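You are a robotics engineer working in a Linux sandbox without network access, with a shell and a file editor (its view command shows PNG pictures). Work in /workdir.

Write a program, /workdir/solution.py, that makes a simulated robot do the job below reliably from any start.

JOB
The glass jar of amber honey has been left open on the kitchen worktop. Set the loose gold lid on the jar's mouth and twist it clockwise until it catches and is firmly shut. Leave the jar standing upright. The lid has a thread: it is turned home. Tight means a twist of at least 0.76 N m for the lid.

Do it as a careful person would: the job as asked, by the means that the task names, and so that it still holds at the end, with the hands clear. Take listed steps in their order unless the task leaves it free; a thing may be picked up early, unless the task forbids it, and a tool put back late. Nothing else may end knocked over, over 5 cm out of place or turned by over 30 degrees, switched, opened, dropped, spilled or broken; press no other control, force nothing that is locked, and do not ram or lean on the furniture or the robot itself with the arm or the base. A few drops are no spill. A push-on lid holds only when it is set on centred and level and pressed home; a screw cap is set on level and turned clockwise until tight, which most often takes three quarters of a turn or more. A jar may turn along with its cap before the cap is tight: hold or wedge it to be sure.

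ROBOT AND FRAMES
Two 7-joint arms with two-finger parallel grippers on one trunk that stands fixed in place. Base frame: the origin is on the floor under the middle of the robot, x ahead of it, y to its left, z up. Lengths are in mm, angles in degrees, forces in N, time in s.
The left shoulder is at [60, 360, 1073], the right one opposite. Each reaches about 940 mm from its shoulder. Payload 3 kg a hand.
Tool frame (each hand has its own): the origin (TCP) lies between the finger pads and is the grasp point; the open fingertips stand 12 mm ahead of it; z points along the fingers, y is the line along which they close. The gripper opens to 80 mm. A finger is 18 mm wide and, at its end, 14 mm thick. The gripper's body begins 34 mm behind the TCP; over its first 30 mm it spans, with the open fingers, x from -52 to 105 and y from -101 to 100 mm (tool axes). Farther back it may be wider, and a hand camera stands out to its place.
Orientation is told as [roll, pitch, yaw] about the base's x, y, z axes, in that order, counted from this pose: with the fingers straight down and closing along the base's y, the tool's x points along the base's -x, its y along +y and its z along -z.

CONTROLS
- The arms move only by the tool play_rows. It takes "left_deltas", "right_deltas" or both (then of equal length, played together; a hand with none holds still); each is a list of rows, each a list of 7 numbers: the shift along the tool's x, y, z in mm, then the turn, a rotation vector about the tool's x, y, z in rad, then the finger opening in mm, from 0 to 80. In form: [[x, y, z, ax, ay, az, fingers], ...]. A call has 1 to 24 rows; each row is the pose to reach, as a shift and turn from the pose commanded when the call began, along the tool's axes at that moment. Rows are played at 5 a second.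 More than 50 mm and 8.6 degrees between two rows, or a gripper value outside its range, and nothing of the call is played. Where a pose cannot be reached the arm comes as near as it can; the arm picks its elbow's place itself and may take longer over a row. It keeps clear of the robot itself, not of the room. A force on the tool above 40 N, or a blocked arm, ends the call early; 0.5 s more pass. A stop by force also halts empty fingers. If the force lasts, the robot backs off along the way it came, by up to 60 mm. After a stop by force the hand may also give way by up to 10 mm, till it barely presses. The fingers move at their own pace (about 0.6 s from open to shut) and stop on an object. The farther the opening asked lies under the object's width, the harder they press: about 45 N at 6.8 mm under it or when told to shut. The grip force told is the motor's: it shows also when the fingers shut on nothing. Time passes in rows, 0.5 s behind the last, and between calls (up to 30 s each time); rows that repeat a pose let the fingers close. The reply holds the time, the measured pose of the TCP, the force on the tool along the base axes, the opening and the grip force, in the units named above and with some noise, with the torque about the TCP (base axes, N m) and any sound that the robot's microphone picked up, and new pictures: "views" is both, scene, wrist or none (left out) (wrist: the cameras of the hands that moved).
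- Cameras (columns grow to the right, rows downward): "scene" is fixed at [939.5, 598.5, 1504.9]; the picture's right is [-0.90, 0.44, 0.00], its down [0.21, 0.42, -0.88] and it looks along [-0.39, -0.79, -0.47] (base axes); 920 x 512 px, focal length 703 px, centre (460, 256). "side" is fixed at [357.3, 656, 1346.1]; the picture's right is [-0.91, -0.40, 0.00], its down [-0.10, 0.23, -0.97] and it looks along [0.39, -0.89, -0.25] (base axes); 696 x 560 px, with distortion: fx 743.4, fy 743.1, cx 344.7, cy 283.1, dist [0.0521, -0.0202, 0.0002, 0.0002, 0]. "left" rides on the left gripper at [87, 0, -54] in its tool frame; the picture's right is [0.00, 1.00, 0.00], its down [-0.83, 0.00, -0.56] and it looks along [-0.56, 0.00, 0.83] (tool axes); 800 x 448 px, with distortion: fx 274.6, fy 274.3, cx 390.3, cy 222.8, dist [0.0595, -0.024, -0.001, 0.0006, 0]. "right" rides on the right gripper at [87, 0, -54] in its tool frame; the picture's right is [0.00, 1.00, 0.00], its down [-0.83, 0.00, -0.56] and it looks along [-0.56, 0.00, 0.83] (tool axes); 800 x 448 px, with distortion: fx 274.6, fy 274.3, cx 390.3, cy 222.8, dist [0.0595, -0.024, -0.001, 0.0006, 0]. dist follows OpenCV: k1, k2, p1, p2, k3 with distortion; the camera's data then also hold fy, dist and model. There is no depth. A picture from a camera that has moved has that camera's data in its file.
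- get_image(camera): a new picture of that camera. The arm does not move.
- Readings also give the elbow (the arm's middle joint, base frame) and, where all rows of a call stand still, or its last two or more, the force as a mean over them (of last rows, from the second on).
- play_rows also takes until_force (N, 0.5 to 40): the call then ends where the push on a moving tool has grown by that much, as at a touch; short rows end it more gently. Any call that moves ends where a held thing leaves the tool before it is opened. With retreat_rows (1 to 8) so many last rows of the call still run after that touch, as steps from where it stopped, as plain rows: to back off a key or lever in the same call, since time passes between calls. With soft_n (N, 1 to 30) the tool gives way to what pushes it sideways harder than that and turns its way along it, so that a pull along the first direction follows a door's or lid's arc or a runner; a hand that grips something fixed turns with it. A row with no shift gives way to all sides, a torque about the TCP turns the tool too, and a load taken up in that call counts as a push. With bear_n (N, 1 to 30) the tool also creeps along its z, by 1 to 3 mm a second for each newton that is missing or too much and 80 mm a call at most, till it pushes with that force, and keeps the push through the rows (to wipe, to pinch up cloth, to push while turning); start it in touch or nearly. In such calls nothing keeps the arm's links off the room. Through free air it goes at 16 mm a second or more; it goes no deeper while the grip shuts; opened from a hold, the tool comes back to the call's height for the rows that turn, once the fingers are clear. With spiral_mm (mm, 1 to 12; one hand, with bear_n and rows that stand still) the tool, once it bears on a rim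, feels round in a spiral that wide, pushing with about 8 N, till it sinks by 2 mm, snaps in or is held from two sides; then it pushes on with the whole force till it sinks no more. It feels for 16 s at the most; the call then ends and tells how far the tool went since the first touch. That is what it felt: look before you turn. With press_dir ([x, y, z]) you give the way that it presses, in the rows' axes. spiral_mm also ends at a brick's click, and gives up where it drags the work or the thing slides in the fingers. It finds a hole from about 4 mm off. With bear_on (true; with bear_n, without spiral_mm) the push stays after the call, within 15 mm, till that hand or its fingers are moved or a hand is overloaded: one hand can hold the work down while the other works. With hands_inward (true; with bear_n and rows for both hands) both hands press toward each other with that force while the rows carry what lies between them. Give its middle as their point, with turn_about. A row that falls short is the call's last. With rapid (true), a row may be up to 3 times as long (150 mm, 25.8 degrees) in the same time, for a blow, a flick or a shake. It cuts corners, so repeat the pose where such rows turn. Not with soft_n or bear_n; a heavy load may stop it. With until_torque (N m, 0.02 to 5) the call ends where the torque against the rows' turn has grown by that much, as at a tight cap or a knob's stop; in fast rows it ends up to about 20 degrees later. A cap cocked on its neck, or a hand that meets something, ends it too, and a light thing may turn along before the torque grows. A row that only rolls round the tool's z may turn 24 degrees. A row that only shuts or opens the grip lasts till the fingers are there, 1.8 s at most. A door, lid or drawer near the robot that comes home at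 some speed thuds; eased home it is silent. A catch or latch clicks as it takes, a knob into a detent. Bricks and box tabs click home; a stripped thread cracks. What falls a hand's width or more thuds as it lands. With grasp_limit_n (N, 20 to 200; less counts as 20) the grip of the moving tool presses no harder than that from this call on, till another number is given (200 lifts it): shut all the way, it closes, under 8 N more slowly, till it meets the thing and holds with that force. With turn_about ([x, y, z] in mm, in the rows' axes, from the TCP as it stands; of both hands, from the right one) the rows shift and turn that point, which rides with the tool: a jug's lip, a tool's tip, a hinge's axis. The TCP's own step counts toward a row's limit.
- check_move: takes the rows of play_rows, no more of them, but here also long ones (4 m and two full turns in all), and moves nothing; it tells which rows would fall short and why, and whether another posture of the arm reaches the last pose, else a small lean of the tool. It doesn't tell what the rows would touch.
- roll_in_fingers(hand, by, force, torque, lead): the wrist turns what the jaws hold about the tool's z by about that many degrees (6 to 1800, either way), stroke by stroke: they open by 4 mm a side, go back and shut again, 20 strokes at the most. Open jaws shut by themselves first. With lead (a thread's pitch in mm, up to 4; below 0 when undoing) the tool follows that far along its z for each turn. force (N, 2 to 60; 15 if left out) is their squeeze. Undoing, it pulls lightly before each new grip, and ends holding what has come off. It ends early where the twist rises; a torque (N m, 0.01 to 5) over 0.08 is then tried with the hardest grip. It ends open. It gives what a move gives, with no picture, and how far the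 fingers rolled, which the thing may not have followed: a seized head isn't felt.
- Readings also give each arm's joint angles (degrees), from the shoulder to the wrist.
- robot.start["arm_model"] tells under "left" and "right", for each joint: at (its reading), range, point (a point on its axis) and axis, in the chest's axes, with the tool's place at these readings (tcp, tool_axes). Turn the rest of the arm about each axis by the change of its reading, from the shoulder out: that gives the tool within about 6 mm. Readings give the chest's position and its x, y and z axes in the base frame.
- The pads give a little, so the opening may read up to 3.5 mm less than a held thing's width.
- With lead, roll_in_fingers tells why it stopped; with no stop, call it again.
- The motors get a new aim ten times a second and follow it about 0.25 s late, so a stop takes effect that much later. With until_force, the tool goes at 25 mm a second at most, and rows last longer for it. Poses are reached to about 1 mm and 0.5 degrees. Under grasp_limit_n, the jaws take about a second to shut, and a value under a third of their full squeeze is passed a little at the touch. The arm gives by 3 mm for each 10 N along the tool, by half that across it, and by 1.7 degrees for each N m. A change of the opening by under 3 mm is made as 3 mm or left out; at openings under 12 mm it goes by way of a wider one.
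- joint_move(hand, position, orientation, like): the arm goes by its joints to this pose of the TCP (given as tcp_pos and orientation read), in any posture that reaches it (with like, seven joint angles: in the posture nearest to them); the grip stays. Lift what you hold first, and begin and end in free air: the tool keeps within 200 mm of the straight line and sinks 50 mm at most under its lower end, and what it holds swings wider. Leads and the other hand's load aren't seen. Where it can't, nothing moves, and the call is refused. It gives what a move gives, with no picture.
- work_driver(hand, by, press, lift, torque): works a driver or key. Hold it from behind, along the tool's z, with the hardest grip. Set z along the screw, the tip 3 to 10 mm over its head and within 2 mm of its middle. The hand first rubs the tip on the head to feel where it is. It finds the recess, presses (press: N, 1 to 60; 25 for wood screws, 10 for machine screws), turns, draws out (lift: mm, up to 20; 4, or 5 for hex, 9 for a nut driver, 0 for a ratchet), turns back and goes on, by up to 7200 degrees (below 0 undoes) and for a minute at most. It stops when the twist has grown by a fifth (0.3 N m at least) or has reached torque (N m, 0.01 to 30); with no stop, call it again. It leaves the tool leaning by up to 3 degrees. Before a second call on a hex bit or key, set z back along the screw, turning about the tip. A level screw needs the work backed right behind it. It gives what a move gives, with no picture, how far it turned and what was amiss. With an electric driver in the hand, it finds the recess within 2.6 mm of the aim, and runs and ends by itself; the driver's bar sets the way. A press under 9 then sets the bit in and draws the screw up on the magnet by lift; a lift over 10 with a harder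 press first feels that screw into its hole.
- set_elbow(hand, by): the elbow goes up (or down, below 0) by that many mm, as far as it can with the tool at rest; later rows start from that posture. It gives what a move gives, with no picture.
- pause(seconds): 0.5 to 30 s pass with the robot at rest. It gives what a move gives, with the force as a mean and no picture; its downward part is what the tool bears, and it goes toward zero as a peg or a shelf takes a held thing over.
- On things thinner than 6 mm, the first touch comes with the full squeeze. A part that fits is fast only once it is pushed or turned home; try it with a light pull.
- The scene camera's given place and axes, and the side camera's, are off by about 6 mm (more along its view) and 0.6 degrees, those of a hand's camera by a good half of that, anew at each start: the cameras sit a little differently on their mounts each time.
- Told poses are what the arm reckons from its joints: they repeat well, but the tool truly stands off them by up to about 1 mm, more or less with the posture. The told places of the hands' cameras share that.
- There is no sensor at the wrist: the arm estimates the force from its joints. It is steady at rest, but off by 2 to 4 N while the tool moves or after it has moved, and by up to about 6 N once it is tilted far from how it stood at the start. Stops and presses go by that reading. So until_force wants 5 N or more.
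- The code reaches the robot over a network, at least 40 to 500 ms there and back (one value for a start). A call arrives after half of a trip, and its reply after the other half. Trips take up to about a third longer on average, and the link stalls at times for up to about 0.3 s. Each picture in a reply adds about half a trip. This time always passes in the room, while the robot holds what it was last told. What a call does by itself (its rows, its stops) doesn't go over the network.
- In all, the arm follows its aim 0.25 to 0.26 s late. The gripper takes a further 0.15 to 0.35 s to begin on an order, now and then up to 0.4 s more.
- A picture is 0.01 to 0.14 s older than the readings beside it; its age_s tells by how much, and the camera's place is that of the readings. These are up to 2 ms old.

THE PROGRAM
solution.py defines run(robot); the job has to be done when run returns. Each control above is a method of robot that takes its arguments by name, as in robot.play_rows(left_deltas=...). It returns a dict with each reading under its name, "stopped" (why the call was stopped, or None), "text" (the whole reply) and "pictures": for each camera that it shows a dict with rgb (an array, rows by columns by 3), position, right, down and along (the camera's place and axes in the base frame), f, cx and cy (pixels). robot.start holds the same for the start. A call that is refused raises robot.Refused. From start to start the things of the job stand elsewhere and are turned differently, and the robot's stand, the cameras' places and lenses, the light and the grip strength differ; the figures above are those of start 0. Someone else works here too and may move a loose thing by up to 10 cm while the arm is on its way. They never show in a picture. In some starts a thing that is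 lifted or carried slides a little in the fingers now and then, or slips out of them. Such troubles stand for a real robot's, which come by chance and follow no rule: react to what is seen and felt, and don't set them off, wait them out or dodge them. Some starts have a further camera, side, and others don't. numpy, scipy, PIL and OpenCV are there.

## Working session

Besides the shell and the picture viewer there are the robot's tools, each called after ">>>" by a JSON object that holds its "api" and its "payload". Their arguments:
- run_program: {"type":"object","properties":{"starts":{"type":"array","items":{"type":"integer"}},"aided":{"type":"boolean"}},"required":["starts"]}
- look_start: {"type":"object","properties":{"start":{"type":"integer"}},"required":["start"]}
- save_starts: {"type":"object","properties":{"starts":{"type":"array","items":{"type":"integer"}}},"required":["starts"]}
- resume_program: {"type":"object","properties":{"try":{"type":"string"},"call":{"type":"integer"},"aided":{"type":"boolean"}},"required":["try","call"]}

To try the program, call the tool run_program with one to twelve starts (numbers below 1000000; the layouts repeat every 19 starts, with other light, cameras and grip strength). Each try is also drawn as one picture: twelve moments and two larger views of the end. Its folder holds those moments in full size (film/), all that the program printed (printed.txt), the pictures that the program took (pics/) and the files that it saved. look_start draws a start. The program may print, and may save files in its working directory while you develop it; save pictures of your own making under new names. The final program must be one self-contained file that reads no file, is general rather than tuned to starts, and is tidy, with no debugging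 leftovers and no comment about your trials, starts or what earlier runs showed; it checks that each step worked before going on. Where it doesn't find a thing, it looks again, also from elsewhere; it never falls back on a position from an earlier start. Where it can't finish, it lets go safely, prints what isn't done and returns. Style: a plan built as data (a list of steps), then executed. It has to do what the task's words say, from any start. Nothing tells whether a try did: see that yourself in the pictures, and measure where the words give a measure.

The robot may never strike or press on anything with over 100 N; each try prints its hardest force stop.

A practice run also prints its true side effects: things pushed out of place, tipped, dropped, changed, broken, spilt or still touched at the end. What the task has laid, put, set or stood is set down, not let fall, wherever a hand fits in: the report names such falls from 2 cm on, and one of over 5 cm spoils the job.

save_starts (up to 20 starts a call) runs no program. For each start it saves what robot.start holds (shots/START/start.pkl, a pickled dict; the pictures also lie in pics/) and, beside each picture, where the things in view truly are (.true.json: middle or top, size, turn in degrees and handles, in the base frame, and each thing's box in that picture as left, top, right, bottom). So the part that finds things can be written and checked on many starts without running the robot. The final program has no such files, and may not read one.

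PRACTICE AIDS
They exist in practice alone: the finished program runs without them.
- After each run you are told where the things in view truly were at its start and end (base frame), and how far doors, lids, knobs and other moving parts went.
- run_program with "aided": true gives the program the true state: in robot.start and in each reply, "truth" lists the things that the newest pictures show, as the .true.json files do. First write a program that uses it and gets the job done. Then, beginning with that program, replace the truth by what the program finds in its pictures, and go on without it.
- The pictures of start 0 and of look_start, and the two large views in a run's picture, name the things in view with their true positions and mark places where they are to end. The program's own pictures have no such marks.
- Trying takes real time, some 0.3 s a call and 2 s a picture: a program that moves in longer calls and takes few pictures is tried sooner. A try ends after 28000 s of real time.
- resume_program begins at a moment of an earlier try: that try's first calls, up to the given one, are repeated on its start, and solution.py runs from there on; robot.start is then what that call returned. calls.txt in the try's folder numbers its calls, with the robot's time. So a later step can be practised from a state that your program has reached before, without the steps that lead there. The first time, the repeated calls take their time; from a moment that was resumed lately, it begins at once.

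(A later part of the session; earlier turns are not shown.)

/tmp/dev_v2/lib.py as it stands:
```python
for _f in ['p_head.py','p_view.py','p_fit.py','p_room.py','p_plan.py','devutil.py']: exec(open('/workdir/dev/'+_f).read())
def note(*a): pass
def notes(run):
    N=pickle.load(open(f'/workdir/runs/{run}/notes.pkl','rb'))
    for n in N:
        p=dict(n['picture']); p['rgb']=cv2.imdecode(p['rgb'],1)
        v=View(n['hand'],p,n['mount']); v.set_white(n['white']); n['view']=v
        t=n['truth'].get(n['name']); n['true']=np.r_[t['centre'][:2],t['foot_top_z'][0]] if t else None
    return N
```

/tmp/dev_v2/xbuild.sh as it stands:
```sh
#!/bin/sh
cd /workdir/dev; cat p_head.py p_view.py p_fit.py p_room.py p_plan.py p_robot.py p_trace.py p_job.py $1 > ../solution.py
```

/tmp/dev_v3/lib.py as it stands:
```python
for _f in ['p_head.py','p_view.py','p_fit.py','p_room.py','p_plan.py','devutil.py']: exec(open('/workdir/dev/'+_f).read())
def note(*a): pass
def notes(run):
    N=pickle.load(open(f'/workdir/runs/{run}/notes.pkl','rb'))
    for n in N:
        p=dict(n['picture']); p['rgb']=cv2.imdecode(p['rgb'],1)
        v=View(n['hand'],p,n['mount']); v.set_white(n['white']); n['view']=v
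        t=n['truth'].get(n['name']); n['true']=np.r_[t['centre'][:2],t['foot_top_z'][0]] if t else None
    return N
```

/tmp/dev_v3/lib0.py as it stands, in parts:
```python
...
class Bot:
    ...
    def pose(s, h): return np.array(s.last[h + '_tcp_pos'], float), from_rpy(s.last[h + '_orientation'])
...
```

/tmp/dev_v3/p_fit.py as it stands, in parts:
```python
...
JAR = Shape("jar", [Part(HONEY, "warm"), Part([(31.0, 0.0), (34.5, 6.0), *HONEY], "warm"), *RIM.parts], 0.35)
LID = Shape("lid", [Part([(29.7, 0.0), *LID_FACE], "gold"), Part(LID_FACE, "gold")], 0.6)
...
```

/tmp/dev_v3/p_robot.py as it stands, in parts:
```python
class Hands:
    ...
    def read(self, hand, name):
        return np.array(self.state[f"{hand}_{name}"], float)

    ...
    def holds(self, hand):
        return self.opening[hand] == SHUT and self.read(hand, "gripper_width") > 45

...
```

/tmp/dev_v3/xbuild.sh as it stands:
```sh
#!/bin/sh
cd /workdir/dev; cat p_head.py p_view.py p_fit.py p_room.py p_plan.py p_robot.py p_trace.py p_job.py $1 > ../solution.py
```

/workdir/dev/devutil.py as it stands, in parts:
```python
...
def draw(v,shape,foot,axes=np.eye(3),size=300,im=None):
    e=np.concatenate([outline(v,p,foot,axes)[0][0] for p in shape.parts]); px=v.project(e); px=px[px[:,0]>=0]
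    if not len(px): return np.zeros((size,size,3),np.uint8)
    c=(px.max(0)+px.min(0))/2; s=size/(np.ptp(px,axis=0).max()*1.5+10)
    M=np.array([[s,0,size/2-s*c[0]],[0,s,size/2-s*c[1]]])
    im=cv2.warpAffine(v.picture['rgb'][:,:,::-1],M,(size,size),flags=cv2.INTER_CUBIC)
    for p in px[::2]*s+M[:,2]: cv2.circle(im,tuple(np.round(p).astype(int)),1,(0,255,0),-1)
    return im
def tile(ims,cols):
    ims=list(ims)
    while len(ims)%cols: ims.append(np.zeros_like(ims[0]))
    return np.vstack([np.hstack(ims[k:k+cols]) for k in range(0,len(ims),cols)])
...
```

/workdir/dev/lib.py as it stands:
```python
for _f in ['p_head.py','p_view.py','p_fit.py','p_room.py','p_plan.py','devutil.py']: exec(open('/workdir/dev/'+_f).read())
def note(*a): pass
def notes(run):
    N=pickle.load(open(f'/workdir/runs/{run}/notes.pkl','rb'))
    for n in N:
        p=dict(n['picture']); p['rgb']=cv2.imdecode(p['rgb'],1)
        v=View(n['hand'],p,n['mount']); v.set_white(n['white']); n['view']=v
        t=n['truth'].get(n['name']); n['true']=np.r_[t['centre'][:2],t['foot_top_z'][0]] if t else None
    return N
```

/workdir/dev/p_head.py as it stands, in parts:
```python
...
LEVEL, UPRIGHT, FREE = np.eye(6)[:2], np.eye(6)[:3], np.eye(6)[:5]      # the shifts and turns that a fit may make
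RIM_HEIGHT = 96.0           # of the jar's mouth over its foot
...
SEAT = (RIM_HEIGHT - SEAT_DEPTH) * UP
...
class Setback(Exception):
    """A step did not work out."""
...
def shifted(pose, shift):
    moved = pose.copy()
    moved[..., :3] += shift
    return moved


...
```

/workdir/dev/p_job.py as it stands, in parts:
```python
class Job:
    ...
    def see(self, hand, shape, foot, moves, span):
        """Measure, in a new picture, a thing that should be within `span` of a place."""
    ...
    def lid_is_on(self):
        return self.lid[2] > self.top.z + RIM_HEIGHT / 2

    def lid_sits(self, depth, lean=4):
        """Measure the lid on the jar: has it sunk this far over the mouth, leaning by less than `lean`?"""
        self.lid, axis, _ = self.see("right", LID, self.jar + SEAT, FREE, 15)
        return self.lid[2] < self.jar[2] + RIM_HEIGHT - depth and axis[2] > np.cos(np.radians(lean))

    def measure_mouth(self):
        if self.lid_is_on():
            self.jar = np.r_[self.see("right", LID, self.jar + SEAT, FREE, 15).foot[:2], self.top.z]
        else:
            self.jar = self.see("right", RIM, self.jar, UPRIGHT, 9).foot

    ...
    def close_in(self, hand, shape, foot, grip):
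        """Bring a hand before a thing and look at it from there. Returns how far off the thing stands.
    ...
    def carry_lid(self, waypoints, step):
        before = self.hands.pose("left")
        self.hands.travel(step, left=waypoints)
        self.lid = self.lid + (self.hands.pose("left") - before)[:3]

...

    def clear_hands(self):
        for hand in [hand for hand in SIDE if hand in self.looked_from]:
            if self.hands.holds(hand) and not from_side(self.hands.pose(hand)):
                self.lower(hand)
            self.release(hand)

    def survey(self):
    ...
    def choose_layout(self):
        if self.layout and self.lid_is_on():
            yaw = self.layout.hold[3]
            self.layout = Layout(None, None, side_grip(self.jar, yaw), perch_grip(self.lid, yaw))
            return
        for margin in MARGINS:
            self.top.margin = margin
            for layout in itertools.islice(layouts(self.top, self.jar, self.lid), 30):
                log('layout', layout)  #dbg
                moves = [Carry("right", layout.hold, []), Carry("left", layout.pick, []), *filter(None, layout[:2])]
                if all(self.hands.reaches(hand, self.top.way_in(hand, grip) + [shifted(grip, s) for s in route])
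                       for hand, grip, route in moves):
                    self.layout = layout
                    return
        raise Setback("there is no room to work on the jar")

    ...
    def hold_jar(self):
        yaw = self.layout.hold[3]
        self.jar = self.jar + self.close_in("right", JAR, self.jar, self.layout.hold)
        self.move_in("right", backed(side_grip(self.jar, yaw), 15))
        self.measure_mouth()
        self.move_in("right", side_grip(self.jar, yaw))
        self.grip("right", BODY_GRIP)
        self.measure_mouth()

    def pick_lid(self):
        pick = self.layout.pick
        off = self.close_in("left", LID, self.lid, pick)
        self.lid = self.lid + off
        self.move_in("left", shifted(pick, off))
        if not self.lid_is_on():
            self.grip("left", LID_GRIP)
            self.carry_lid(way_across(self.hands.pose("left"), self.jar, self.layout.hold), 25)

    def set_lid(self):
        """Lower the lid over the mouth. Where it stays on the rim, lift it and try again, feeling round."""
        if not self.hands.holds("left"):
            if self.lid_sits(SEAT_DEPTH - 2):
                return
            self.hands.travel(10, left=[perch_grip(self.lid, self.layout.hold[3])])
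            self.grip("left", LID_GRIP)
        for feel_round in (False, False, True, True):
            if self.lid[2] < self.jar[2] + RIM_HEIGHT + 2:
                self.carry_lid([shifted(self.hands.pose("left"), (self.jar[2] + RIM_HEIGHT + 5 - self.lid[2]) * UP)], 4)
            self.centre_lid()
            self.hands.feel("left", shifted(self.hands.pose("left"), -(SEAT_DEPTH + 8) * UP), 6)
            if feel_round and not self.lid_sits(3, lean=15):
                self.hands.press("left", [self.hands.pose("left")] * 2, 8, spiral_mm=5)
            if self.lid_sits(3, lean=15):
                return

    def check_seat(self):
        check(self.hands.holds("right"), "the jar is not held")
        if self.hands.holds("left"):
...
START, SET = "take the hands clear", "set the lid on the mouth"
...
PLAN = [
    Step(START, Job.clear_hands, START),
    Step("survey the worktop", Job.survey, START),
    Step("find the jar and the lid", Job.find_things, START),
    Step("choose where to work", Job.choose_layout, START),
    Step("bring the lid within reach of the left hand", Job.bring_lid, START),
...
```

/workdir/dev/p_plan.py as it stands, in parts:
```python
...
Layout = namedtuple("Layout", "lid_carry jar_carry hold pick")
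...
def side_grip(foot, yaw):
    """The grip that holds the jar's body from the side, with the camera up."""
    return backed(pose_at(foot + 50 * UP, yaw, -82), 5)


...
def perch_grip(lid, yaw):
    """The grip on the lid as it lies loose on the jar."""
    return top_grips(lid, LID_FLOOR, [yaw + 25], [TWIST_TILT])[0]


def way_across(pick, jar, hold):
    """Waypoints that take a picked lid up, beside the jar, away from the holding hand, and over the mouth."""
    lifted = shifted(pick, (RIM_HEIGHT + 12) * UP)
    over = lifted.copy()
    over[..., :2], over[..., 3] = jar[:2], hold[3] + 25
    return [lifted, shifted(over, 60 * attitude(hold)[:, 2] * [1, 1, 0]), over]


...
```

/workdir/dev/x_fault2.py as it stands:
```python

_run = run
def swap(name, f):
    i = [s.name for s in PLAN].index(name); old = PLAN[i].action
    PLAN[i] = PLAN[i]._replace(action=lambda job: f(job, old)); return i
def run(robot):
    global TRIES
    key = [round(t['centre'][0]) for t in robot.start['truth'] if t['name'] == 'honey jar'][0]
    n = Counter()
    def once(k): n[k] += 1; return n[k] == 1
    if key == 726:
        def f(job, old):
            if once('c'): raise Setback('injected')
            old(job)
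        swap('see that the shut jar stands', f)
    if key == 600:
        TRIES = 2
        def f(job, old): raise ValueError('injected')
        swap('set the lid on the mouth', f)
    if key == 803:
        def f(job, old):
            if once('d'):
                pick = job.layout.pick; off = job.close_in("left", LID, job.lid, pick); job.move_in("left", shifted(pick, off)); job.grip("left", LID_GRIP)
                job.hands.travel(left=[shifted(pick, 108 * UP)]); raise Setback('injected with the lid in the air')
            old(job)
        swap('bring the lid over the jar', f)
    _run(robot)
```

```bash
cd /workdir/dev; grep -E 'SEE|==|Could' ../runs/025_start5/trace.txt | cut -c1-190; grep -E 'SEE' ../runs/025_start1/trace.txt | tail -12 | cut -c1-190; cat > t29.py <<'E'
exec(open('lib.py').read())
ims=[]
for run in ('025_start5','025_start1','021_start1'):
    for n in notes(run):
        if n['tag']=='see' and n['shape']=='jar':
            ims.append(draw(n['view'],JAR,n['foot']))
cv2.imwrite('a.png',tile(ims,4))
E
python3 t29.py
```

```text
== take the hands clear
== survey the worktop
== find the jar and the lid
  SEE find jar [600.2 -65.4 910.1] sure 0.73 err [ 0.2 -0.4  0.1] tilt 0 yaw 179.0 jaryaw 179.0 axis [0. 0.] rel 
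  SEE find lid [498.7  39.5 910.1] sure 0.88 err [-0.3 -0.5  0.1] tilt 0 yaw 90.0 jaryaw 179.0 axis [0. 0.] rel 
== choose where to work
== bring the lid within reach of the left hand
== bring the jar within reach of both hands
== hold the jar
  SEE see jar [600.6 -66.2 910.1] sure 0.76 err [ 0.6 -1.2  0.1] tilt 0 yaw 179.0 jaryaw 179.0 axis [0. 0.] rel [ 0.4 -0.8  0. ]
  SEE see jar [600.6 -66.  910.1] sure 0.71 err [ 0.6 -1.   0.1] tilt 0 yaw 179.0 jaryaw 179.0 axis [0. 0.] rel [ 0.3 -0.6  0. ]
  SEE see jar's [601.3 -66.2 909.4] sure 0.96 err [ 1.3 -1.2 -0.6] tilt 0 yaw 179.0 jaryaw 179.0 axis [0. 0.] rel [ 0.7 -0.2 -0.8]
  SEE see jar's [603.2 -66.5 909.5] sure 0.91 err [ 1.2 -1.5 -0.5] tilt 0 yaw 179.0 jaryaw 179.0 axis [0. 0.] rel [ 1.9 -0.3  0.2]
== bring the lid over the jar
  SEE see lid [499.3  39.5 910.1] sure 0.7 err [ 0.3 -0.5  0.1] tilt 0 yaw 90.0 jaryaw 179.0 axis [0. 0.] rel [-103.9  106.     0.6]
== set the lid on the mouth
Could not set the lid on the mouth: injected
== take the hands clear
== survey the worktop
== find the jar and the lid
  SEE find jar [601.9 -66.8 910. ] sure 0.51 err [-0.1 -1.8 -0. ] tilt 0 yaw 179.0 jaryaw 179.0 axis [0. 0.] rel 
  SEE find lid [601.8 -65.5 996.9] sure 0.87 err [-0.2 -0.5 -1.1] tilt 0 yaw 85.0 jaryaw 179.0 axis [-4.   1.3] rel 
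== choose where to work
== bring the lid within reach of the left hand
== bring the jar within reach of both hands
== hold the jar
  SEE see jar [612.5 -39.5 910. ] sure 0.38 err [10.5 25.5 -0. ] tilt 0 yaw 179.0 jaryaw 179.0 axis [0. 0.] rel [10.6 27.4  0. ]
Could not hold the jar: the jar has been moved
== take the hands clear
== survey the worktop
== find the jar and the lid
  SEE find jar [601.8 -66.6 910.1] sure 0.49 err [-0.2 -1.6  0.1] tilt 0 yaw 179.0 jaryaw 179.0 axis [0. 0.] rel 
  SEE find lid [601.7 -65.5 997. ] sure 0.88 err [-0.3 -0.5 -1. ] tilt 0 yaw 85.0 jaryaw 179.0 axis [-3.9  1.2] rel 
== choose where to work
== bring the lid within reach of the left hand
== bring the jar within reach of both hands
== hold the jar
  SEE see jar [612.3 -39.2 910.1] sure 0.37 err [10.3 25.8  0.1] tilt 0 yaw 179.0 jaryaw 179.0 axis [0. 0.] rel [10.5 27.4  0. ]
Could not hold the jar: the jar has been moved
  SEE see lid [727.4 -60.3 994.4] sure 0.88 err [ 0.4 -1.3 -1.6] tilt 0 yaw 148.0 jaryaw 180.0 axis [0.5 0.9] rel [ 0.4  0.4 85.4]
  SEE find jar [726.4 -60.6 908.7] sure 0.62 err [-0.6 -1.6 -1.3] tilt 0 yaw 180.0 jaryaw 180.0 axis [0. 0.] rel 
  SEE find lid [726.  -59.6 992.6] sure 0.86 err [-1.  -0.6 -3.4] tilt 0 yaw 148.0 jaryaw 180.0 axis [-2.2  2.1] rel 
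  SEE see jar [731.6 -72.9 908.7] sure 0.43 err [  4.6 -13.9  -1.3] tilt 0 yaw 180.0 jaryaw 180.0 axis [0. 0.] rel [  5.2 -12.3   0. ]
  SEE see jar [726.7 -60.2 908.7] sure 0.43 err [-0.3 -1.2 -1.3] tilt 0 yaw 180.0 jaryaw 180.0 axis [0. 0.] rel [0.4 0.3 0. ]
  SEE see lid [726.6 -59.1 994.3] sure 0.82 err [-0.4 -0.1 -1.7] tilt 0 yaw 148.0 jaryaw 180.0 axis [-0.3  1. ] rel [-0.2  1.1 85.5]
  SEE see lid [726.  -59.9 995.7] sure 0.84 err [ 0.   0.1 -1.3] tilt 0 yaw 148.0 jaryaw 180.0 axis [-0.2  1. ] rel [-0.5 -0.8 87. ]
  SEE see lid [731.5 -63.1 992.6] sure 0.85 err [ 5.5 -3.1 -4.4] tilt 0 yaw 148.0 jaryaw 180.0 axis [0. 0.] rel [ 5.5 -3.1 83.9]
  SEE see lid [726.4 -60.3 995.5] sure 0.88 err [ 0.4 -0.3 -1.5] tilt 0 yaw 148.0 jaryaw 180.0 axis [0.7 0.4] rel [ 0.4 -0.4 86.8]
  SEE see lid [726.6 -60.4 995.7] sure 0.87 err [ 0.6 -0.4 -1.3] tilt 0 yaw 148.0 jaryaw 180.0 axis [0.8 0.7] rel [ 0.6 -0.5 86.9]
  SEE see lid [727.  -60.3 994.1] sure 0.88 err [ 1.  -0.3 -0.9] tilt 0 yaw 146.0 jaryaw 178.0 axis [1.  0.3] rel [ 1.  -0.4 85.4]
  SEE done lid [728.1 -61.  993. ] sure 0.83 err [ 2.1 -1.  -3. ] tilt 0 yaw 146.0 jaryaw 178.0 axis [0. 0.] rel [ 2.1 -1.1 84.3]
```

View /workdir/dev/a.png

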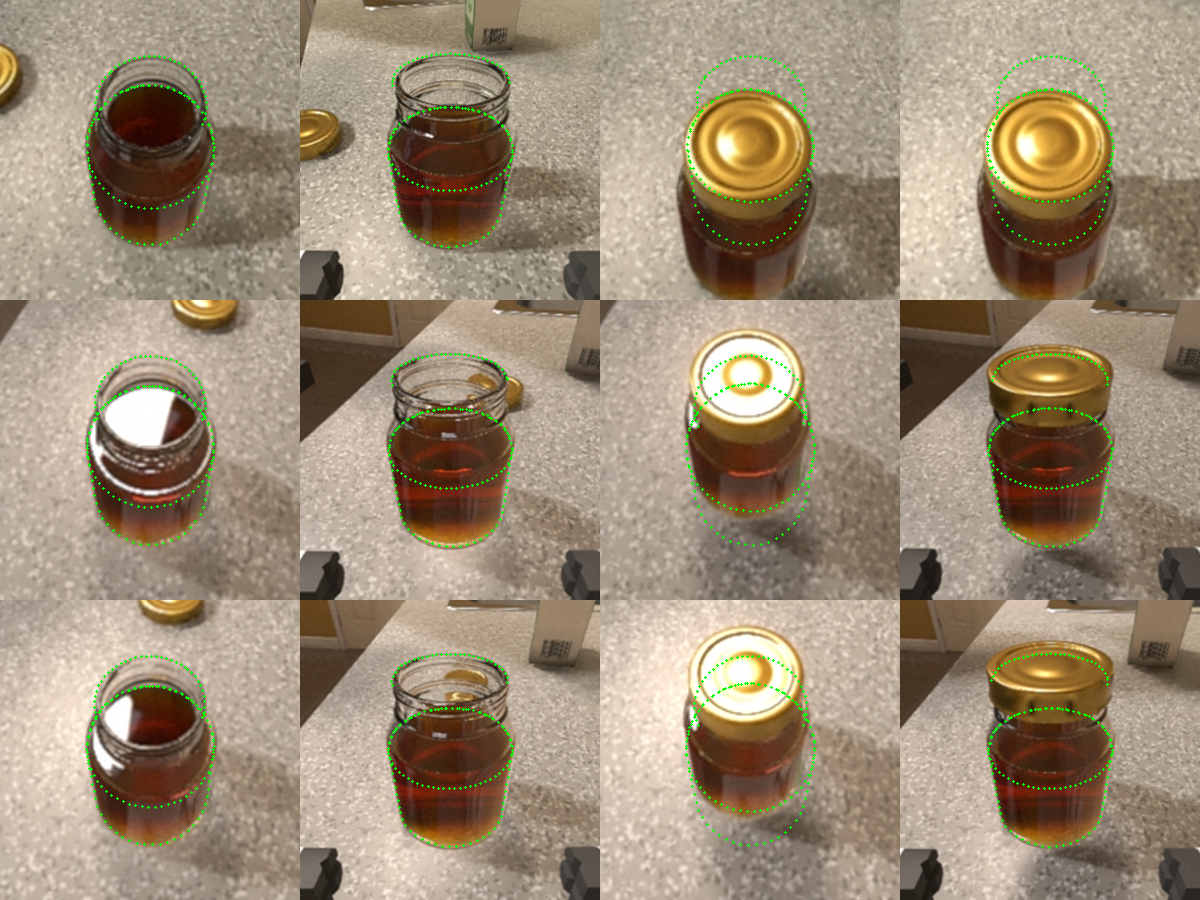

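```bash
cd /workdir/dev; python3 - <<'E'
def sub(f,a,b):
    s=open(f).read(); assert s.count(a)==1,(f,a,s.count(a)); open(f,'w').write(s.replace(a,b))
sub('p_job.py','''            self.jar = np.r_[self.see("right", LID, self.jar + SEAT, FREE, 15).foot[:2], self.top.z]
''','''            self.lid = self.see("right", LID, self.jar + SEAT, FREE, 15).foot
            self.jar = np.r_[self.lid[:2], self.top.z]
''')
sub('p_job.py','''            yaw = self.layout.hold[3]
            self.layout = Layout(None, None, side_grip(self.jar, yaw), perch_grip(self.lid, yaw))
''','''            self.layout = Layout(None, None, side_grip(self.jar, self.layout.hold[3]), None)
''')
sub('p_job.py','''        self.jar = self.jar + self.close_in("right", JAR, self.jar, self.layout.hold)
''','''        shape, foot = (LID, self.lid) if self.lid_is_on() else (JAR, self.jar)
        self.jar = self.jar + self.close_in("right", shape, foot, self.layout.hold)
''')
sub('p_job.py','''        pick = self.layout.pick
''','''        pick = perch_grip(self.lid, self.layout.hold[3]) if self.lid_is_on() else self.layout.pick
''')
s=open('x_fault2.py').read()
s=s.replace('''    if key == 600:
        TRIES = 2
        def f(job, old): raise ValueError('injected')
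''','''    if key in (600, 806, 843, 748):
        def f(job, old):
            if once('e'):
                if key == 843: job.carry_lid([shifted(job.hands.pose('left'), [5, 3, 0])], 4)
                if key == 748: job.carry_lid([shifted(job.hands.pose('left'), [-4, -7, 0])], 4)
                raise ValueError('injected')
            old(job)
''')
open('x_fault2.py','w').write(s)
E
./xbuild.sh x_fault2.py
```

```text
(no output)
```

>>> {"api": "run_program", "payload": {"starts": [5,1,4,12,13], "aided": true}}

```text
start 5: the program ran to its end; ended at 216 s after 110 calls; force stops 0; side effects: none; picture: runs/026_start5/film.png
truly, at the start (base frame, mm): honey jar middle [600.0, -65.0, 958.0], turned 179.0 degrees; lid middle [738.0, 230.0, 1111.0], turned -100.0 degrees; wall cupboard light button middle [833.0, 400.0, 1406.0], slid to -0.0 (shut 0.0, open 2.0); shelf stable milk carton middle [738.0, 230.0, 1011.0], turned -100.0 degrees; tumbler middle [719.0, -330.0, 956.0], turned 90.0 degrees; lid middle [847.0, -270.0, 1030.0], turned -80.0 degrees; lid middle [499.0, 40.0, 917.0], turned 90.0 degrees; kettle lid middle [928.0, 65.0, 1125.0], turned to -0.0 degrees (shut 0.0, open 82.0); cocoa tin middle [847.0, -270.0, 973.0], turned -80.0 degrees
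truly, at the end (base frame, mm): honey jar middle [603.0, -65.0, 958.0], turned 178.0 degrees; lid middle [738.0, 230.0, 1111.0], turned -100.0 degrees; lid middle [603.0, -65.0, 1003.0], turned -179.0 degrees; shelf stable milk carton middle [738.0, 230.0, 1011.0], turned -100.0 degrees; tumbler middle [719.0, -330.0, 956.0], turned 90.0 degrees; lid middle [847.0, -270.0, 1030.0], turned -80.0 degrees; cocoa tin middle [847.0, -270.0, 973.0], turned -80.0 degrees
truly, parts that move: wall cupboard light button slides from 0 (shut) to 2 (open) mm: -0 at the start, -0 to -0 on the way, -0 at the end; kettle lid turns from 0 (shut) to 82 (open) degrees: -0 at the start, -0 to -0 on the way, -0 at the end; kettle switch turns from 0 (shut) to 14 (open) degrees: 0 at the start, 0 to 0 on the way, 0 at the end; kitchen unit cupboard door turns from 0 (shut) to 94 (open) degrees: 0 at the start, 0 to 0 on the way, 0 at the end
Could not set the lid on the mouth: injected.
The jar stands upright, and its lid is shut with a twist of 1.31 N m.

start 1: the program ran to its end; ended at 302 s after 177 calls; force stops 0; side effects: none; picture: runs/026_start1/film.png
truly, at the start (base frame, mm): honey jar middle [726.0, -59.0, 958.0], turned -179.0 degrees; lid middle [838.0, 230.0, 1111.0], turned -100.0 degrees; shelf stable milk carton middle [838.0, 230.0, 1011.0], turned -100.0 degrees; lid middle [730.0, 106.0, 917.0], turned 90.0 degrees; kettle lid middle [1029.0, 65.0, 1125.0], turned to -0.0 degrees (shut 0.0, open 82.0); kettle switch middle [931.0, 12.0, 948.0], turned to 0.0 degrees (shut 0.0, open 14.0)
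truly, at the end (base frame, mm): honey jar middle [727.0, -60.0, 958.0], turned 169.0 degrees; lid middle [838.0, 230.0, 1111.0], turned -100.0 degrees; lid middle [727.0, -60.0, 1003.0], turned 130.0 degrees; shelf stable milk carton middle [838.0, 230.0, 1011.0], turned -100.0 degrees; tumbler middle [950.0, -264.0, 956.0], turned 90.0 degrees
truly, parts that move: kettle lid turns from 0 (shut) to 82 (open) degrees: -0 at the start, -0 to -0 on the way, -0 at the end; kettle switch turns from 0 (shut) to 14 (open) degrees: 0 at the start, 0 to 0 on the way, 0 at the end
Could not see that the shut jar stands: injected.
The jar stands upright, and its lid is shut with a twist of 1.23 N m.

start 4: the program ran to its end; ended at 229 s after 118 calls; force stops 0; side effects: none; picture: runs/026_start4/film.png
truly, at the start (base frame, mm): honey jar middle [806.0, 76.0, 958.0], turned 72.0 degrees; lid middle [838.0, 230.0, 1111.0], turned -100.0 degrees; shelf stable milk carton middle [838.0, 230.0, 1011.0], turned -100.0 degrees; lid middle [688.0, 40.0, 917.0], turned 90.0 degrees
truly, at the end (base frame, mm): honey jar middle [707.0, -73.0, 958.0], turned 71.0 degrees; lid middle [838.0, 230.0, 1111.0], turned -100.0 degrees; lid middle [707.0, -73.0, 1003.0], turned -168.0 degrees; shelf stable milk carton middle [838.0, 230.0, 1011.0], turned -100.0 degrees; tumbler middle [908.0, -330.0, 956.0], turned 90.0 degrees
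truly, parts that move: kettle lid turns from 0 (shut) to 82 (open) degrees: -0 at the start, -0 to -0 on the way, -0 at the end; kettle switch turns from 0 (shut) to 14 (open) degrees: 0 at the start, 0 to 0 on the way, 0 at the end; kitchen unit cupboard door turns from 0 (shut) to 94 (open) degrees: 0 at the start, 0 to 0 on the way, 0 at the end
Could not set the lid on the mouth: injected.
The jar stands upright, and its lid is shut with a twist of 1.02 N m.

start 12: the program ran to its end; ended at 414 s after 193 calls; force stops 0; side effects: none; picture: runs/026_start12/film.png
truly, at the start (base frame, mm): honey jar middle [843.0, -86.0, 958.0], turned 28.0 degrees; lid middle [888.0, 230.0, 1111.0], turned -100.0 degrees; shelf stable milk carton middle [888.0, 230.0, 1011.0], turned -100.0 degrees; lid middle [849.0, 40.0, 917.0], turned 90.0 degrees
truly, at the end (base frame, mm): honey jar middle [695.0, -70.0, 958.0], turned 28.0 degrees; lid middle [701.0, -67.0, 1008.0], turned 36.0 degrees; lid middle [888.0, 230.0, 1111.0], turned -100.0 degrees; shelf stable milk carton middle [888.0, 230.0, 1011.0], turned -100.0 degrees
truly, parts that move: kettle lid turns from 0 (shut) to 82 (open) degrees: -0 at the start, -0 to -0 on the way, -0 at the end; kettle switch turns from 0 (shut) to 14 (open) degrees: 0 at the start, 0 to 0 on the way, 0 at the end
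Could not set the lid on the mouth: injected.
Could not hold the jar: the lid is not where it should be.
Could not hold the jar: the lid is not where it should be.
Could not hold the jar: the lid is not where it should be.
Could not hold the jar: the lid is not where it should be.
Could not hold the jar: the lid is not where it should be.
Could not hold the jar: the lid is not where it should be.
Not done: hold the jar; bring the lid over the jar; set the lid on the mouth; see that the lid sits level; turn the lid until it catches; tighten the lid; let go of the jar; see that the shut jar stands.

start 13: the program ran to its end; ended at 374 s after 177 calls; force stops 0; side effects: none; picture: runs/026_start13/film.png
truly, at the start (base frame, mm): honey jar middle [748.0, -163.0, 958.0], turned -29.0 degrees; lid middle [788.0, 230.0, 1111.0], turned -100.0 degrees; lid middle [680.0, 90.0, 917.0], turned 90.0 degrees; shelf stable milk carton middle [788.0, 230.0, 1011.0], turned -100.0 degrees; kettle lid middle [979.0, 65.0, 1125.0], turned to -0.0 degrees (shut 0.0, open 82.0); kettle switch middle [881.0, 12.0, 948.0], turned to 0.0 degrees (shut 0.0, open 14.0)
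truly, at the end (base frame, mm): honey jar middle [649.0, -70.0, 958.0], turned -29.0 degrees; lid middle [788.0, 230.0, 1111.0], turned -100.0 degrees; lid middle [652.0, -167.0, 917.0], turned -66.0 degrees; shelf stable milk carton middle [788.0, 230.0, 1011.0], turned -100.0 degrees
truly, parts that move: kettle lid turns from 0 (shut) to 82 (open) degrees: -0 at the start, -0 to -0 on the way, -0 at the end; kettle switch turns from 0 (shut) to 14 (open) degrees: 0 at the start, 0 to 0 on the way, 0 at the end
Could not bring the jar within reach of both hands: the move was stopped: stopped in row 5 (right hand): the held thing left the tool; the commanded pose is now the measured one.
Could not set the lid on the mouth: injected.
Could not choose where to work: there is no room to work on the jar.
Could not choose where to work: there is no room to work on the jar.
Could not choose where to work: there is no room to work on the jar.
Could not choose where to work: there is no room to work on the jar.
Could not choose where to work: there is no room to work on the jar.
Could not choose where to work: there is no room to work on the jar.
Not done: choose where to work; bring the lid within reach of the left hand; bring the jar within reach of both hands; hold the jar; bring the lid over the jar; set the lid on the mouth; see that the lid sits level; turn the lid until it catches; tighten the lid; let go of the jar; see that the shut jar stands.
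```

```bash
cd /workdir/dev; sed -n '/== set the lid/,$p' ../runs/026_start12/trace.txt | grep -E 'SEE|==|Could' | head -24 | cut -c1-190; echo; sed -n '/== set the lid/,$p' ../runs/026_start13/trace.txt | head -14 | cut -c1-150; grep SEE ../runs/026_start13/trace.txt | tail -2;  grep -E 'twist|released' ../runs/026_start1/trace.txt | tr '\n' ' '; cat > t29.py <<'E'
exec(open('lib.py').read())
ims=[]
for run in ('026_start12',):
    for n in notes(run)[-6:]:
        ims.append(draw(n['view'],LID,n['foot']))
cv2.imwrite('a.png',tile(ims,3))
E
python3 t29.py
```

```text
== set the lid on the mouth
Could not set the lid on the mouth: injected
== take the hands clear
== survey the worktop
== find the jar and the lid
  SEE find jar [694.6 -70.  910. ] sure 0.51 err [-0.4 -0.  -0. ] tilt 0 yaw 28.0 jaryaw 28.0 axis [0. 0.] rel 
  SEE find lid [700.  -68.6 995.6] sure 0.71 err [-1.  -1.6  5.6] tilt 19 yaw 36.0 jaryaw 28.0 axis [1.9 2.8] rel 
== choose where to work
== bring the lid within reach of the left hand
== bring the jar within reach of both hands
== hold the jar
  SEE see lid [702.  -66.1 995.6] sure 0.77 err [1.  0.9 5.6] tilt 19 yaw 36.0 jaryaw 28.0 axis [0. 0.] rel [ 7.3  3.9 85.7]
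  SEE see lid [700.4 -58.6 995.6] sure 0.47 err [-0.6  8.4  5.6] tilt 19 yaw 36.0 jaryaw 28.0 axis [0. 0.] rel [ 5.8 11.5 85.7]
Could not hold the jar: the lid is not where it should be
== take the hands clear
== survey the worktop
== find the jar and the lid
  SEE find jar [694.6 -70.  910. ] sure 0.52 err [-0.4 -0.  -0. ] tilt 0 yaw 28.0 jaryaw 28.0 axis [0. 0.] rel 
  SEE find lid [699.1 -69.2 997.2] sure 0.79 err [-1.9 -2.2  7.2] tilt 19 yaw 36.0 jaryaw 28.0 axis [3.8 2. ] rel 
== choose where to work
== bring the lid within reach of the left hand
== bring the jar within reach of both hands
== hold the jar
  SEE see lid [700.1 -69.4 997.2] sure 0.76 err [-0.9 -2.4  7.2] tilt 19 yaw 36.0 jaryaw 28.0 axis [0. 0.] rel [ 5.5  0.6 87.2]

== set the lid on the mouth
   144.9 left  [ 643.1  -77.5 1035.7  -69.6   21.7] err [-0.2  0.4 -0.1  0.   0. ] F [0.7 1.2 2.3] Tz -0.3 0.05 w 57.8 38.3 E [ 273  299 1313] J [  2 
Could not set the lid on the mouth: injected
== take the hands clear
   146.9 left  [ 643.2  -77.7 1025.1  -69.5   22.2] err [ 0.1 -0.2 95.5  0.1  0.5] F [-0.4  0.5  3.5] Tz -0.19 0.08 w 57.8 37.9 E [ 276  300 1311] J [
   148.4 left  [ 643.3  -77.4 1024.6  -69.6   21.6] err [ 0.1  0.3 -0.5 -0.  -0.6] F [1.  1.  1.6] Tz -0.14 0.07 w 79.7 0.0 E [ 277  299 1310] J [  3 
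   152.5 left  [ 518.1  250.5 1179.4  -25.2   20. ] err [ 1.1  0.5 -1.2 -0.2  0. ] F [-0.8 -0.5  1.3] Tz -0.04 -0.07 w 79.7 0.1 E [ -20  264 1375] J [
   154.2 left  [ 517.8  250.1 1179.   -25.3   20. ] err [0. 0. 0. 0. 0.] F [-0.2  0.3  2. ] Tz -0.12 -0.07 w 79.7 0.0 E [ -17  333 1389] J [ -5 -28  1
   155.5 right [647.7 -74.6 960.3 -95.2 -82. ] err [ 0.1  0.   0.1 -0.1  0. ] F [0.7 0.7 2. ] Tz -0.11 -0.06 w 79.9 0.0 E [ 282 -328 1310] J [  7  29 
   161.1 right [ 516.7 -212.4 1180.4  -21.8  -20.1] err [ -0.3  37.6  -0.2 -46.8 -40.1] F [-0.5  2.4 -0.7] Tz -0.21 0.05 w 79.9 0.1 E [ 117 -344 1394]
   163.9 right [ 517.1 -250.4 1180.6   24.7   20.1] err [ 0.1 -0.4  0.  -0.3  0.1] F [-1.1  0.8  0.5] Tz -0.19 -0.08 w 79.9 0.0 E [ -11 -374 1391] J [
== survey the worktop
   166.4 left  [ 500.3  170.  1250.1    0.1    9.8] err [ 0.3  0.   0.1  0.1 -0.2] F [0. 0. 1.] Tz -0.26 0.0 w 79.7 0.1 E [   9  311 1392] J [-10 -23 
   166.4 right [ 500.3 -169.7 1249.7    0.3    9.9] err [ 0.3  0.3 -0.3  0.3 -0.1] F [0.4 0.2 0.8] Tz -0.26 0.0 w 79.9 0.1 E [  21 -345 1397] J [  8 -
  SEE find jar [647.9 -69.8 910.6] sure 0.65 err [-1.1  0.2  0.6] tilt 0 yaw -29.0 jaryaw -29.0 axis [0. 0.] rel 
  SEE find lid [ 651.1 -167.   910.6] sure 0.93 err [-0.9 -0.   0.6] tilt 180 yaw -66.0 jaryaw -29.0 axis [0. 0.] rel 
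twist 0.05 twist 0.07 twist 0.04 twist -0.09 twist 0.02 twist 0.08 twist 0.08 twist -0.01 twist -0.06 twist 0.01 twist 0.06 twist 0.01 twist 0.02 twist 0.07 twist 0.03 twist 0.06 twist 0.04 twist 0.04 twist 0.01 twist 0.15 twist 0.12 twist 0.19 twist 0.11 twist -0.06 twist -0.08 twist -0.02 twist 0.02 twist 0.03 twist 0.05 released 0.19 0.19 twist 0.17 twist 0.03 twist -0.01 twist 0.06 twist 0.13 twist 0.13 twist 0.23 twist 0.42 twist 0.46 twist 0.71 twist 0.67 twist 0.82 twist 0.74 twist 0.7 twist 0.97 twist 0.84 twist 0.72 twist 0.66 twist 0.82 twist 0.98 twist 0.85 twist 0.94 twist 1.1 twist 1.2 released 1.2 1.23 twist 0.58 twist 0.62 twist 0.55 twist 0.8 twist 1.17 released 1.17 1.23 
```

View /workdir/dev/a.png

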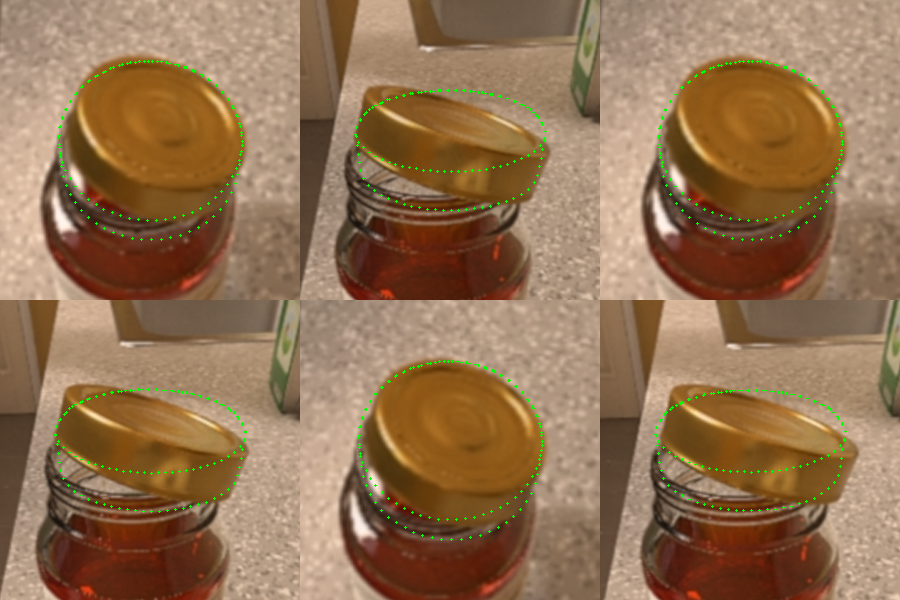

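```bash
cd /workdir/dev; python3 - <<'E'
def sub(f,a,b):
    s=open(f).read(); assert s.count(a)==1,(f,a,s.count(a)); open(f,'w').write(s.replace(a,b))
sub('p_job.py','''    def clear_hands(self):
''','''    def clear_hands(self):
        """Set down what is held and park the hands. A lid would fall off the rim, so it goes back to where it lay."""
        if self.hands.holds("left") and self.lid[2] > self.jar[2] + RIM_HEIGHT - 3:
            with contextlib.suppress(Setback):
                self.carry_lid(way_across(self.layout.pick, self.jar, self.layout.hold)[::-1], 20)
''')
sub('p_job.py','''            self.layout = Layout(None, None, side_grip(self.jar, self.layout.hold[3]), None)
''','''            self.layout = Layout(None, None, side_grip(self.jar, self.layout.hold[3]), self.layout.pick)
''')
sub('p_job.py','''            if self.lid_sits(3, lean=15):
                return

''','''            if self.lid_sits(3, lean=15):
                return
        raise Setback("the lid stays on the rim")

''')
s=open('x_fault2.py').read()
s=s.replace('''    if key == 803:''','''    if key == 705:     # the mouth is taken to be 9 mm off, so that the lid cannot sink
        def f(job, old):
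            old(job)
            if once('b'): job.jar = job.jar + [6.5, 6.5, 0]
        swap('hold the jar', f)
    if key == 791:     # restart with the lid seated
        def f(job, old):
            if once('g'): raise Setback('injected')
            old(job)
        i = swap('turn the lid until it catches', f); PLAN[i] = PLAN[i]._replace(fallback=START)
    if key == 803:''')
open('x_fault2.py','w').write(s)
E
./xbuild.sh x_fault2.py
```

```text
(no output)
```

>>> {"api": "run_program", "payload": {"starts": [12,13,7,8], "aided": true}}

```text
start 12: the program ran to its end; ended at 276 s after 136 calls; force stops 0; side effects: none; picture: runs/027_start12/film.png
truly, at the start (base frame, mm): honey jar middle [843.0, -86.0, 958.0], turned 28.0 degrees; lid middle [888.0, 230.0, 1111.0], turned -100.0 degrees; shelf stable milk carton middle [888.0, 230.0, 1011.0], turned -100.0 degrees; lid middle [849.0, 40.0, 917.0], turned 90.0 degrees
truly, at the end (base frame, mm): honey jar middle [697.0, -70.0, 958.0], turned 27.0 degrees; lid middle [697.0, -70.0, 1003.0], turned 132.0 degrees; lid middle [888.0, 230.0, 1111.0], turned -100.0 degrees; shelf stable milk carton middle [888.0, 230.0, 1011.0], turned -100.0 degrees
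truly, parts that move: kettle lid turns from 0 (shut) to 82 (open) degrees: -0 at the start, -0 to -0 on the way, -0 at the end; kettle switch turns from 0 (shut) to 14 (open) degrees: 0 at the start, 0 to 0 on the way, 0 at the end; kitchen unit cupboard door turns from 0 (shut) to 94 (open) degrees: 0 at the start, 0 to 0 on the way, 0 at the end
Could not set the lid on the mouth: injected.
The jar stands upright, and its lid is shut with a twist of 1.23 N m.

start 13: the program ran to its end; ended at 340 s after 161 calls; force stops 0; side effects: none; picture: runs/027_start13/film.png
truly, at the start (base frame, mm): honey jar middle [748.0, -163.0, 958.0], turned -29.0 degrees; lid middle [788.0, 230.0, 1111.0], turned -100.0 degrees; lid middle [680.0, 90.0, 917.0], turned 90.0 degrees; shelf stable milk carton middle [788.0, 230.0, 1011.0], turned -100.0 degrees; kettle lid middle [979.0, 65.0, 1125.0], turned to -0.0 degrees (shut 0.0, open 82.0); kettle switch middle [881.0, 12.0, 948.0], turned to 0.0 degrees (shut 0.0, open 14.0)
truly, at the end (base frame, mm): honey jar middle [651.0, -70.0, 958.0], turned -25.0 degrees; lid middle [788.0, 230.0, 1111.0], turned -100.0 degrees; lid middle [651.0, -70.0, 1003.0], turned 129.0 degrees; shelf stable milk carton middle [788.0, 230.0, 1011.0], turned -100.0 degrees
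truly, parts that move: kettle lid turns from 0 (shut) to 82 (open) degrees: -0 at the start, -0 to -0 on the way, -0 at the end; kettle switch turns from 0 (shut) to 14 (open) degrees: 0 at the start, 0 to 0 on the way, 0 at the end
Could not bring the jar within reach of both hands: the move was stopped: stopped in row 6 (right hand): the held thing left the tool; the commanded pose is now the measured one.
Could not set the lid on the mouth: injected.
The jar stands upright, and its lid is shut with a twist of 1.33 N m.

start 7: the program ran to its end; ended at 340 s after 157 calls; force stops 0; side effects: none; picture: runs/027_start7/film.png
truly, at the start (base frame, mm): honey jar middle [705.0, -181.0, 958.0], turned -12.0 degrees; lid middle [838.0, 230.0, 1111.0], turned -100.0 degrees; shelf stable milk carton middle [838.0, 230.0, 1011.0], turned -100.0 degrees; lid middle [768.0, 40.0, 917.0], turned 90.0 degrees
truly, at the end (base frame, mm): honey jar middle [663.0, -99.0, 958.0], turned -19.0 degrees; lid middle [663.0, -99.0, 1003.0], turned 94.0 degrees; lid middle [838.0, 230.0, 1111.0], turned -100.0 degrees; shelf stable milk carton middle [838.0, 230.0, 1011.0], turned -100.0 degrees
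truly, parts that move: kettle lid turns from 0 (shut) to 82 (open) degrees: -0 at the start, -0 to -0 on the way, -0 at the end; kettle switch turns from 0 (shut) to 14 (open) degrees: 0 at the start, 0 to 0 on the way, 0 at the end
Could not bring the jar within reach of both hands: the move was stopped: stopped in row 14 (right hand): the held thing left the tool; the commanded pose is now the measured one.
Could not bring the lid over the jar: the move was stopped: stopped in row 5 (left hand): the held thing left the tool; the commanded pose is now the measured one.
The jar stands upright, and its lid is shut with a twist of 1.17 N m.

start 8: the program ran to its end; ended at 237 s after 124 calls; force stops 0; side effects: none; picture: runs/027_start8/film.png
truly, at the start (base frame, mm): honey jar middle [791.0, 65.0, 958.0], turned 39.0 degrees; lid middle [788.0, 230.0, 1111.0], turned -100.0 degrees; lid middle [570.0, 40.0, 917.0], turned 90.0 degrees; shelf stable milk carton middle [788.0, 230.0, 1011.0], turned -100.0 degrees; tumbler middle [790.0, -330.0, 956.0], turned 90.0 degrees
truly, at the end (base frame, mm): honey jar middle [628.0, -69.0, 958.0], turned 38.0 degrees; lid middle [628.0, -69.0, 1003.0], turned -165.0 degrees; lid middle [788.0, 230.0, 1111.0], turned -100.0 degrees; shelf stable milk carton middle [788.0, 230.0, 1011.0], turned -100.0 degrees; tumbler middle [790.0, -330.0, 956.0], turned 90.0 degrees; lid middle [918.0, -270.0, 1030.0], turned -80.0 degrees
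truly, parts that move: kettle lid turns from 0 (shut) to 82 (open) degrees: -0 at the start, -0 to -0 on the way, -0 at the end; kettle switch turns from 0 (shut) to 14 (open) degrees: 0 at the start, 0 to 0 on the way, 0 at the end; kitchen unit cupboard door turns from 0 (shut) to 94 (open) degrees: 0 at the start, 0 to 0 on the way, 0 at the end
Could not turn the lid until it catches: injected.
The jar stands upright, and its lid is shut with a twist of 1.17 N m.
```

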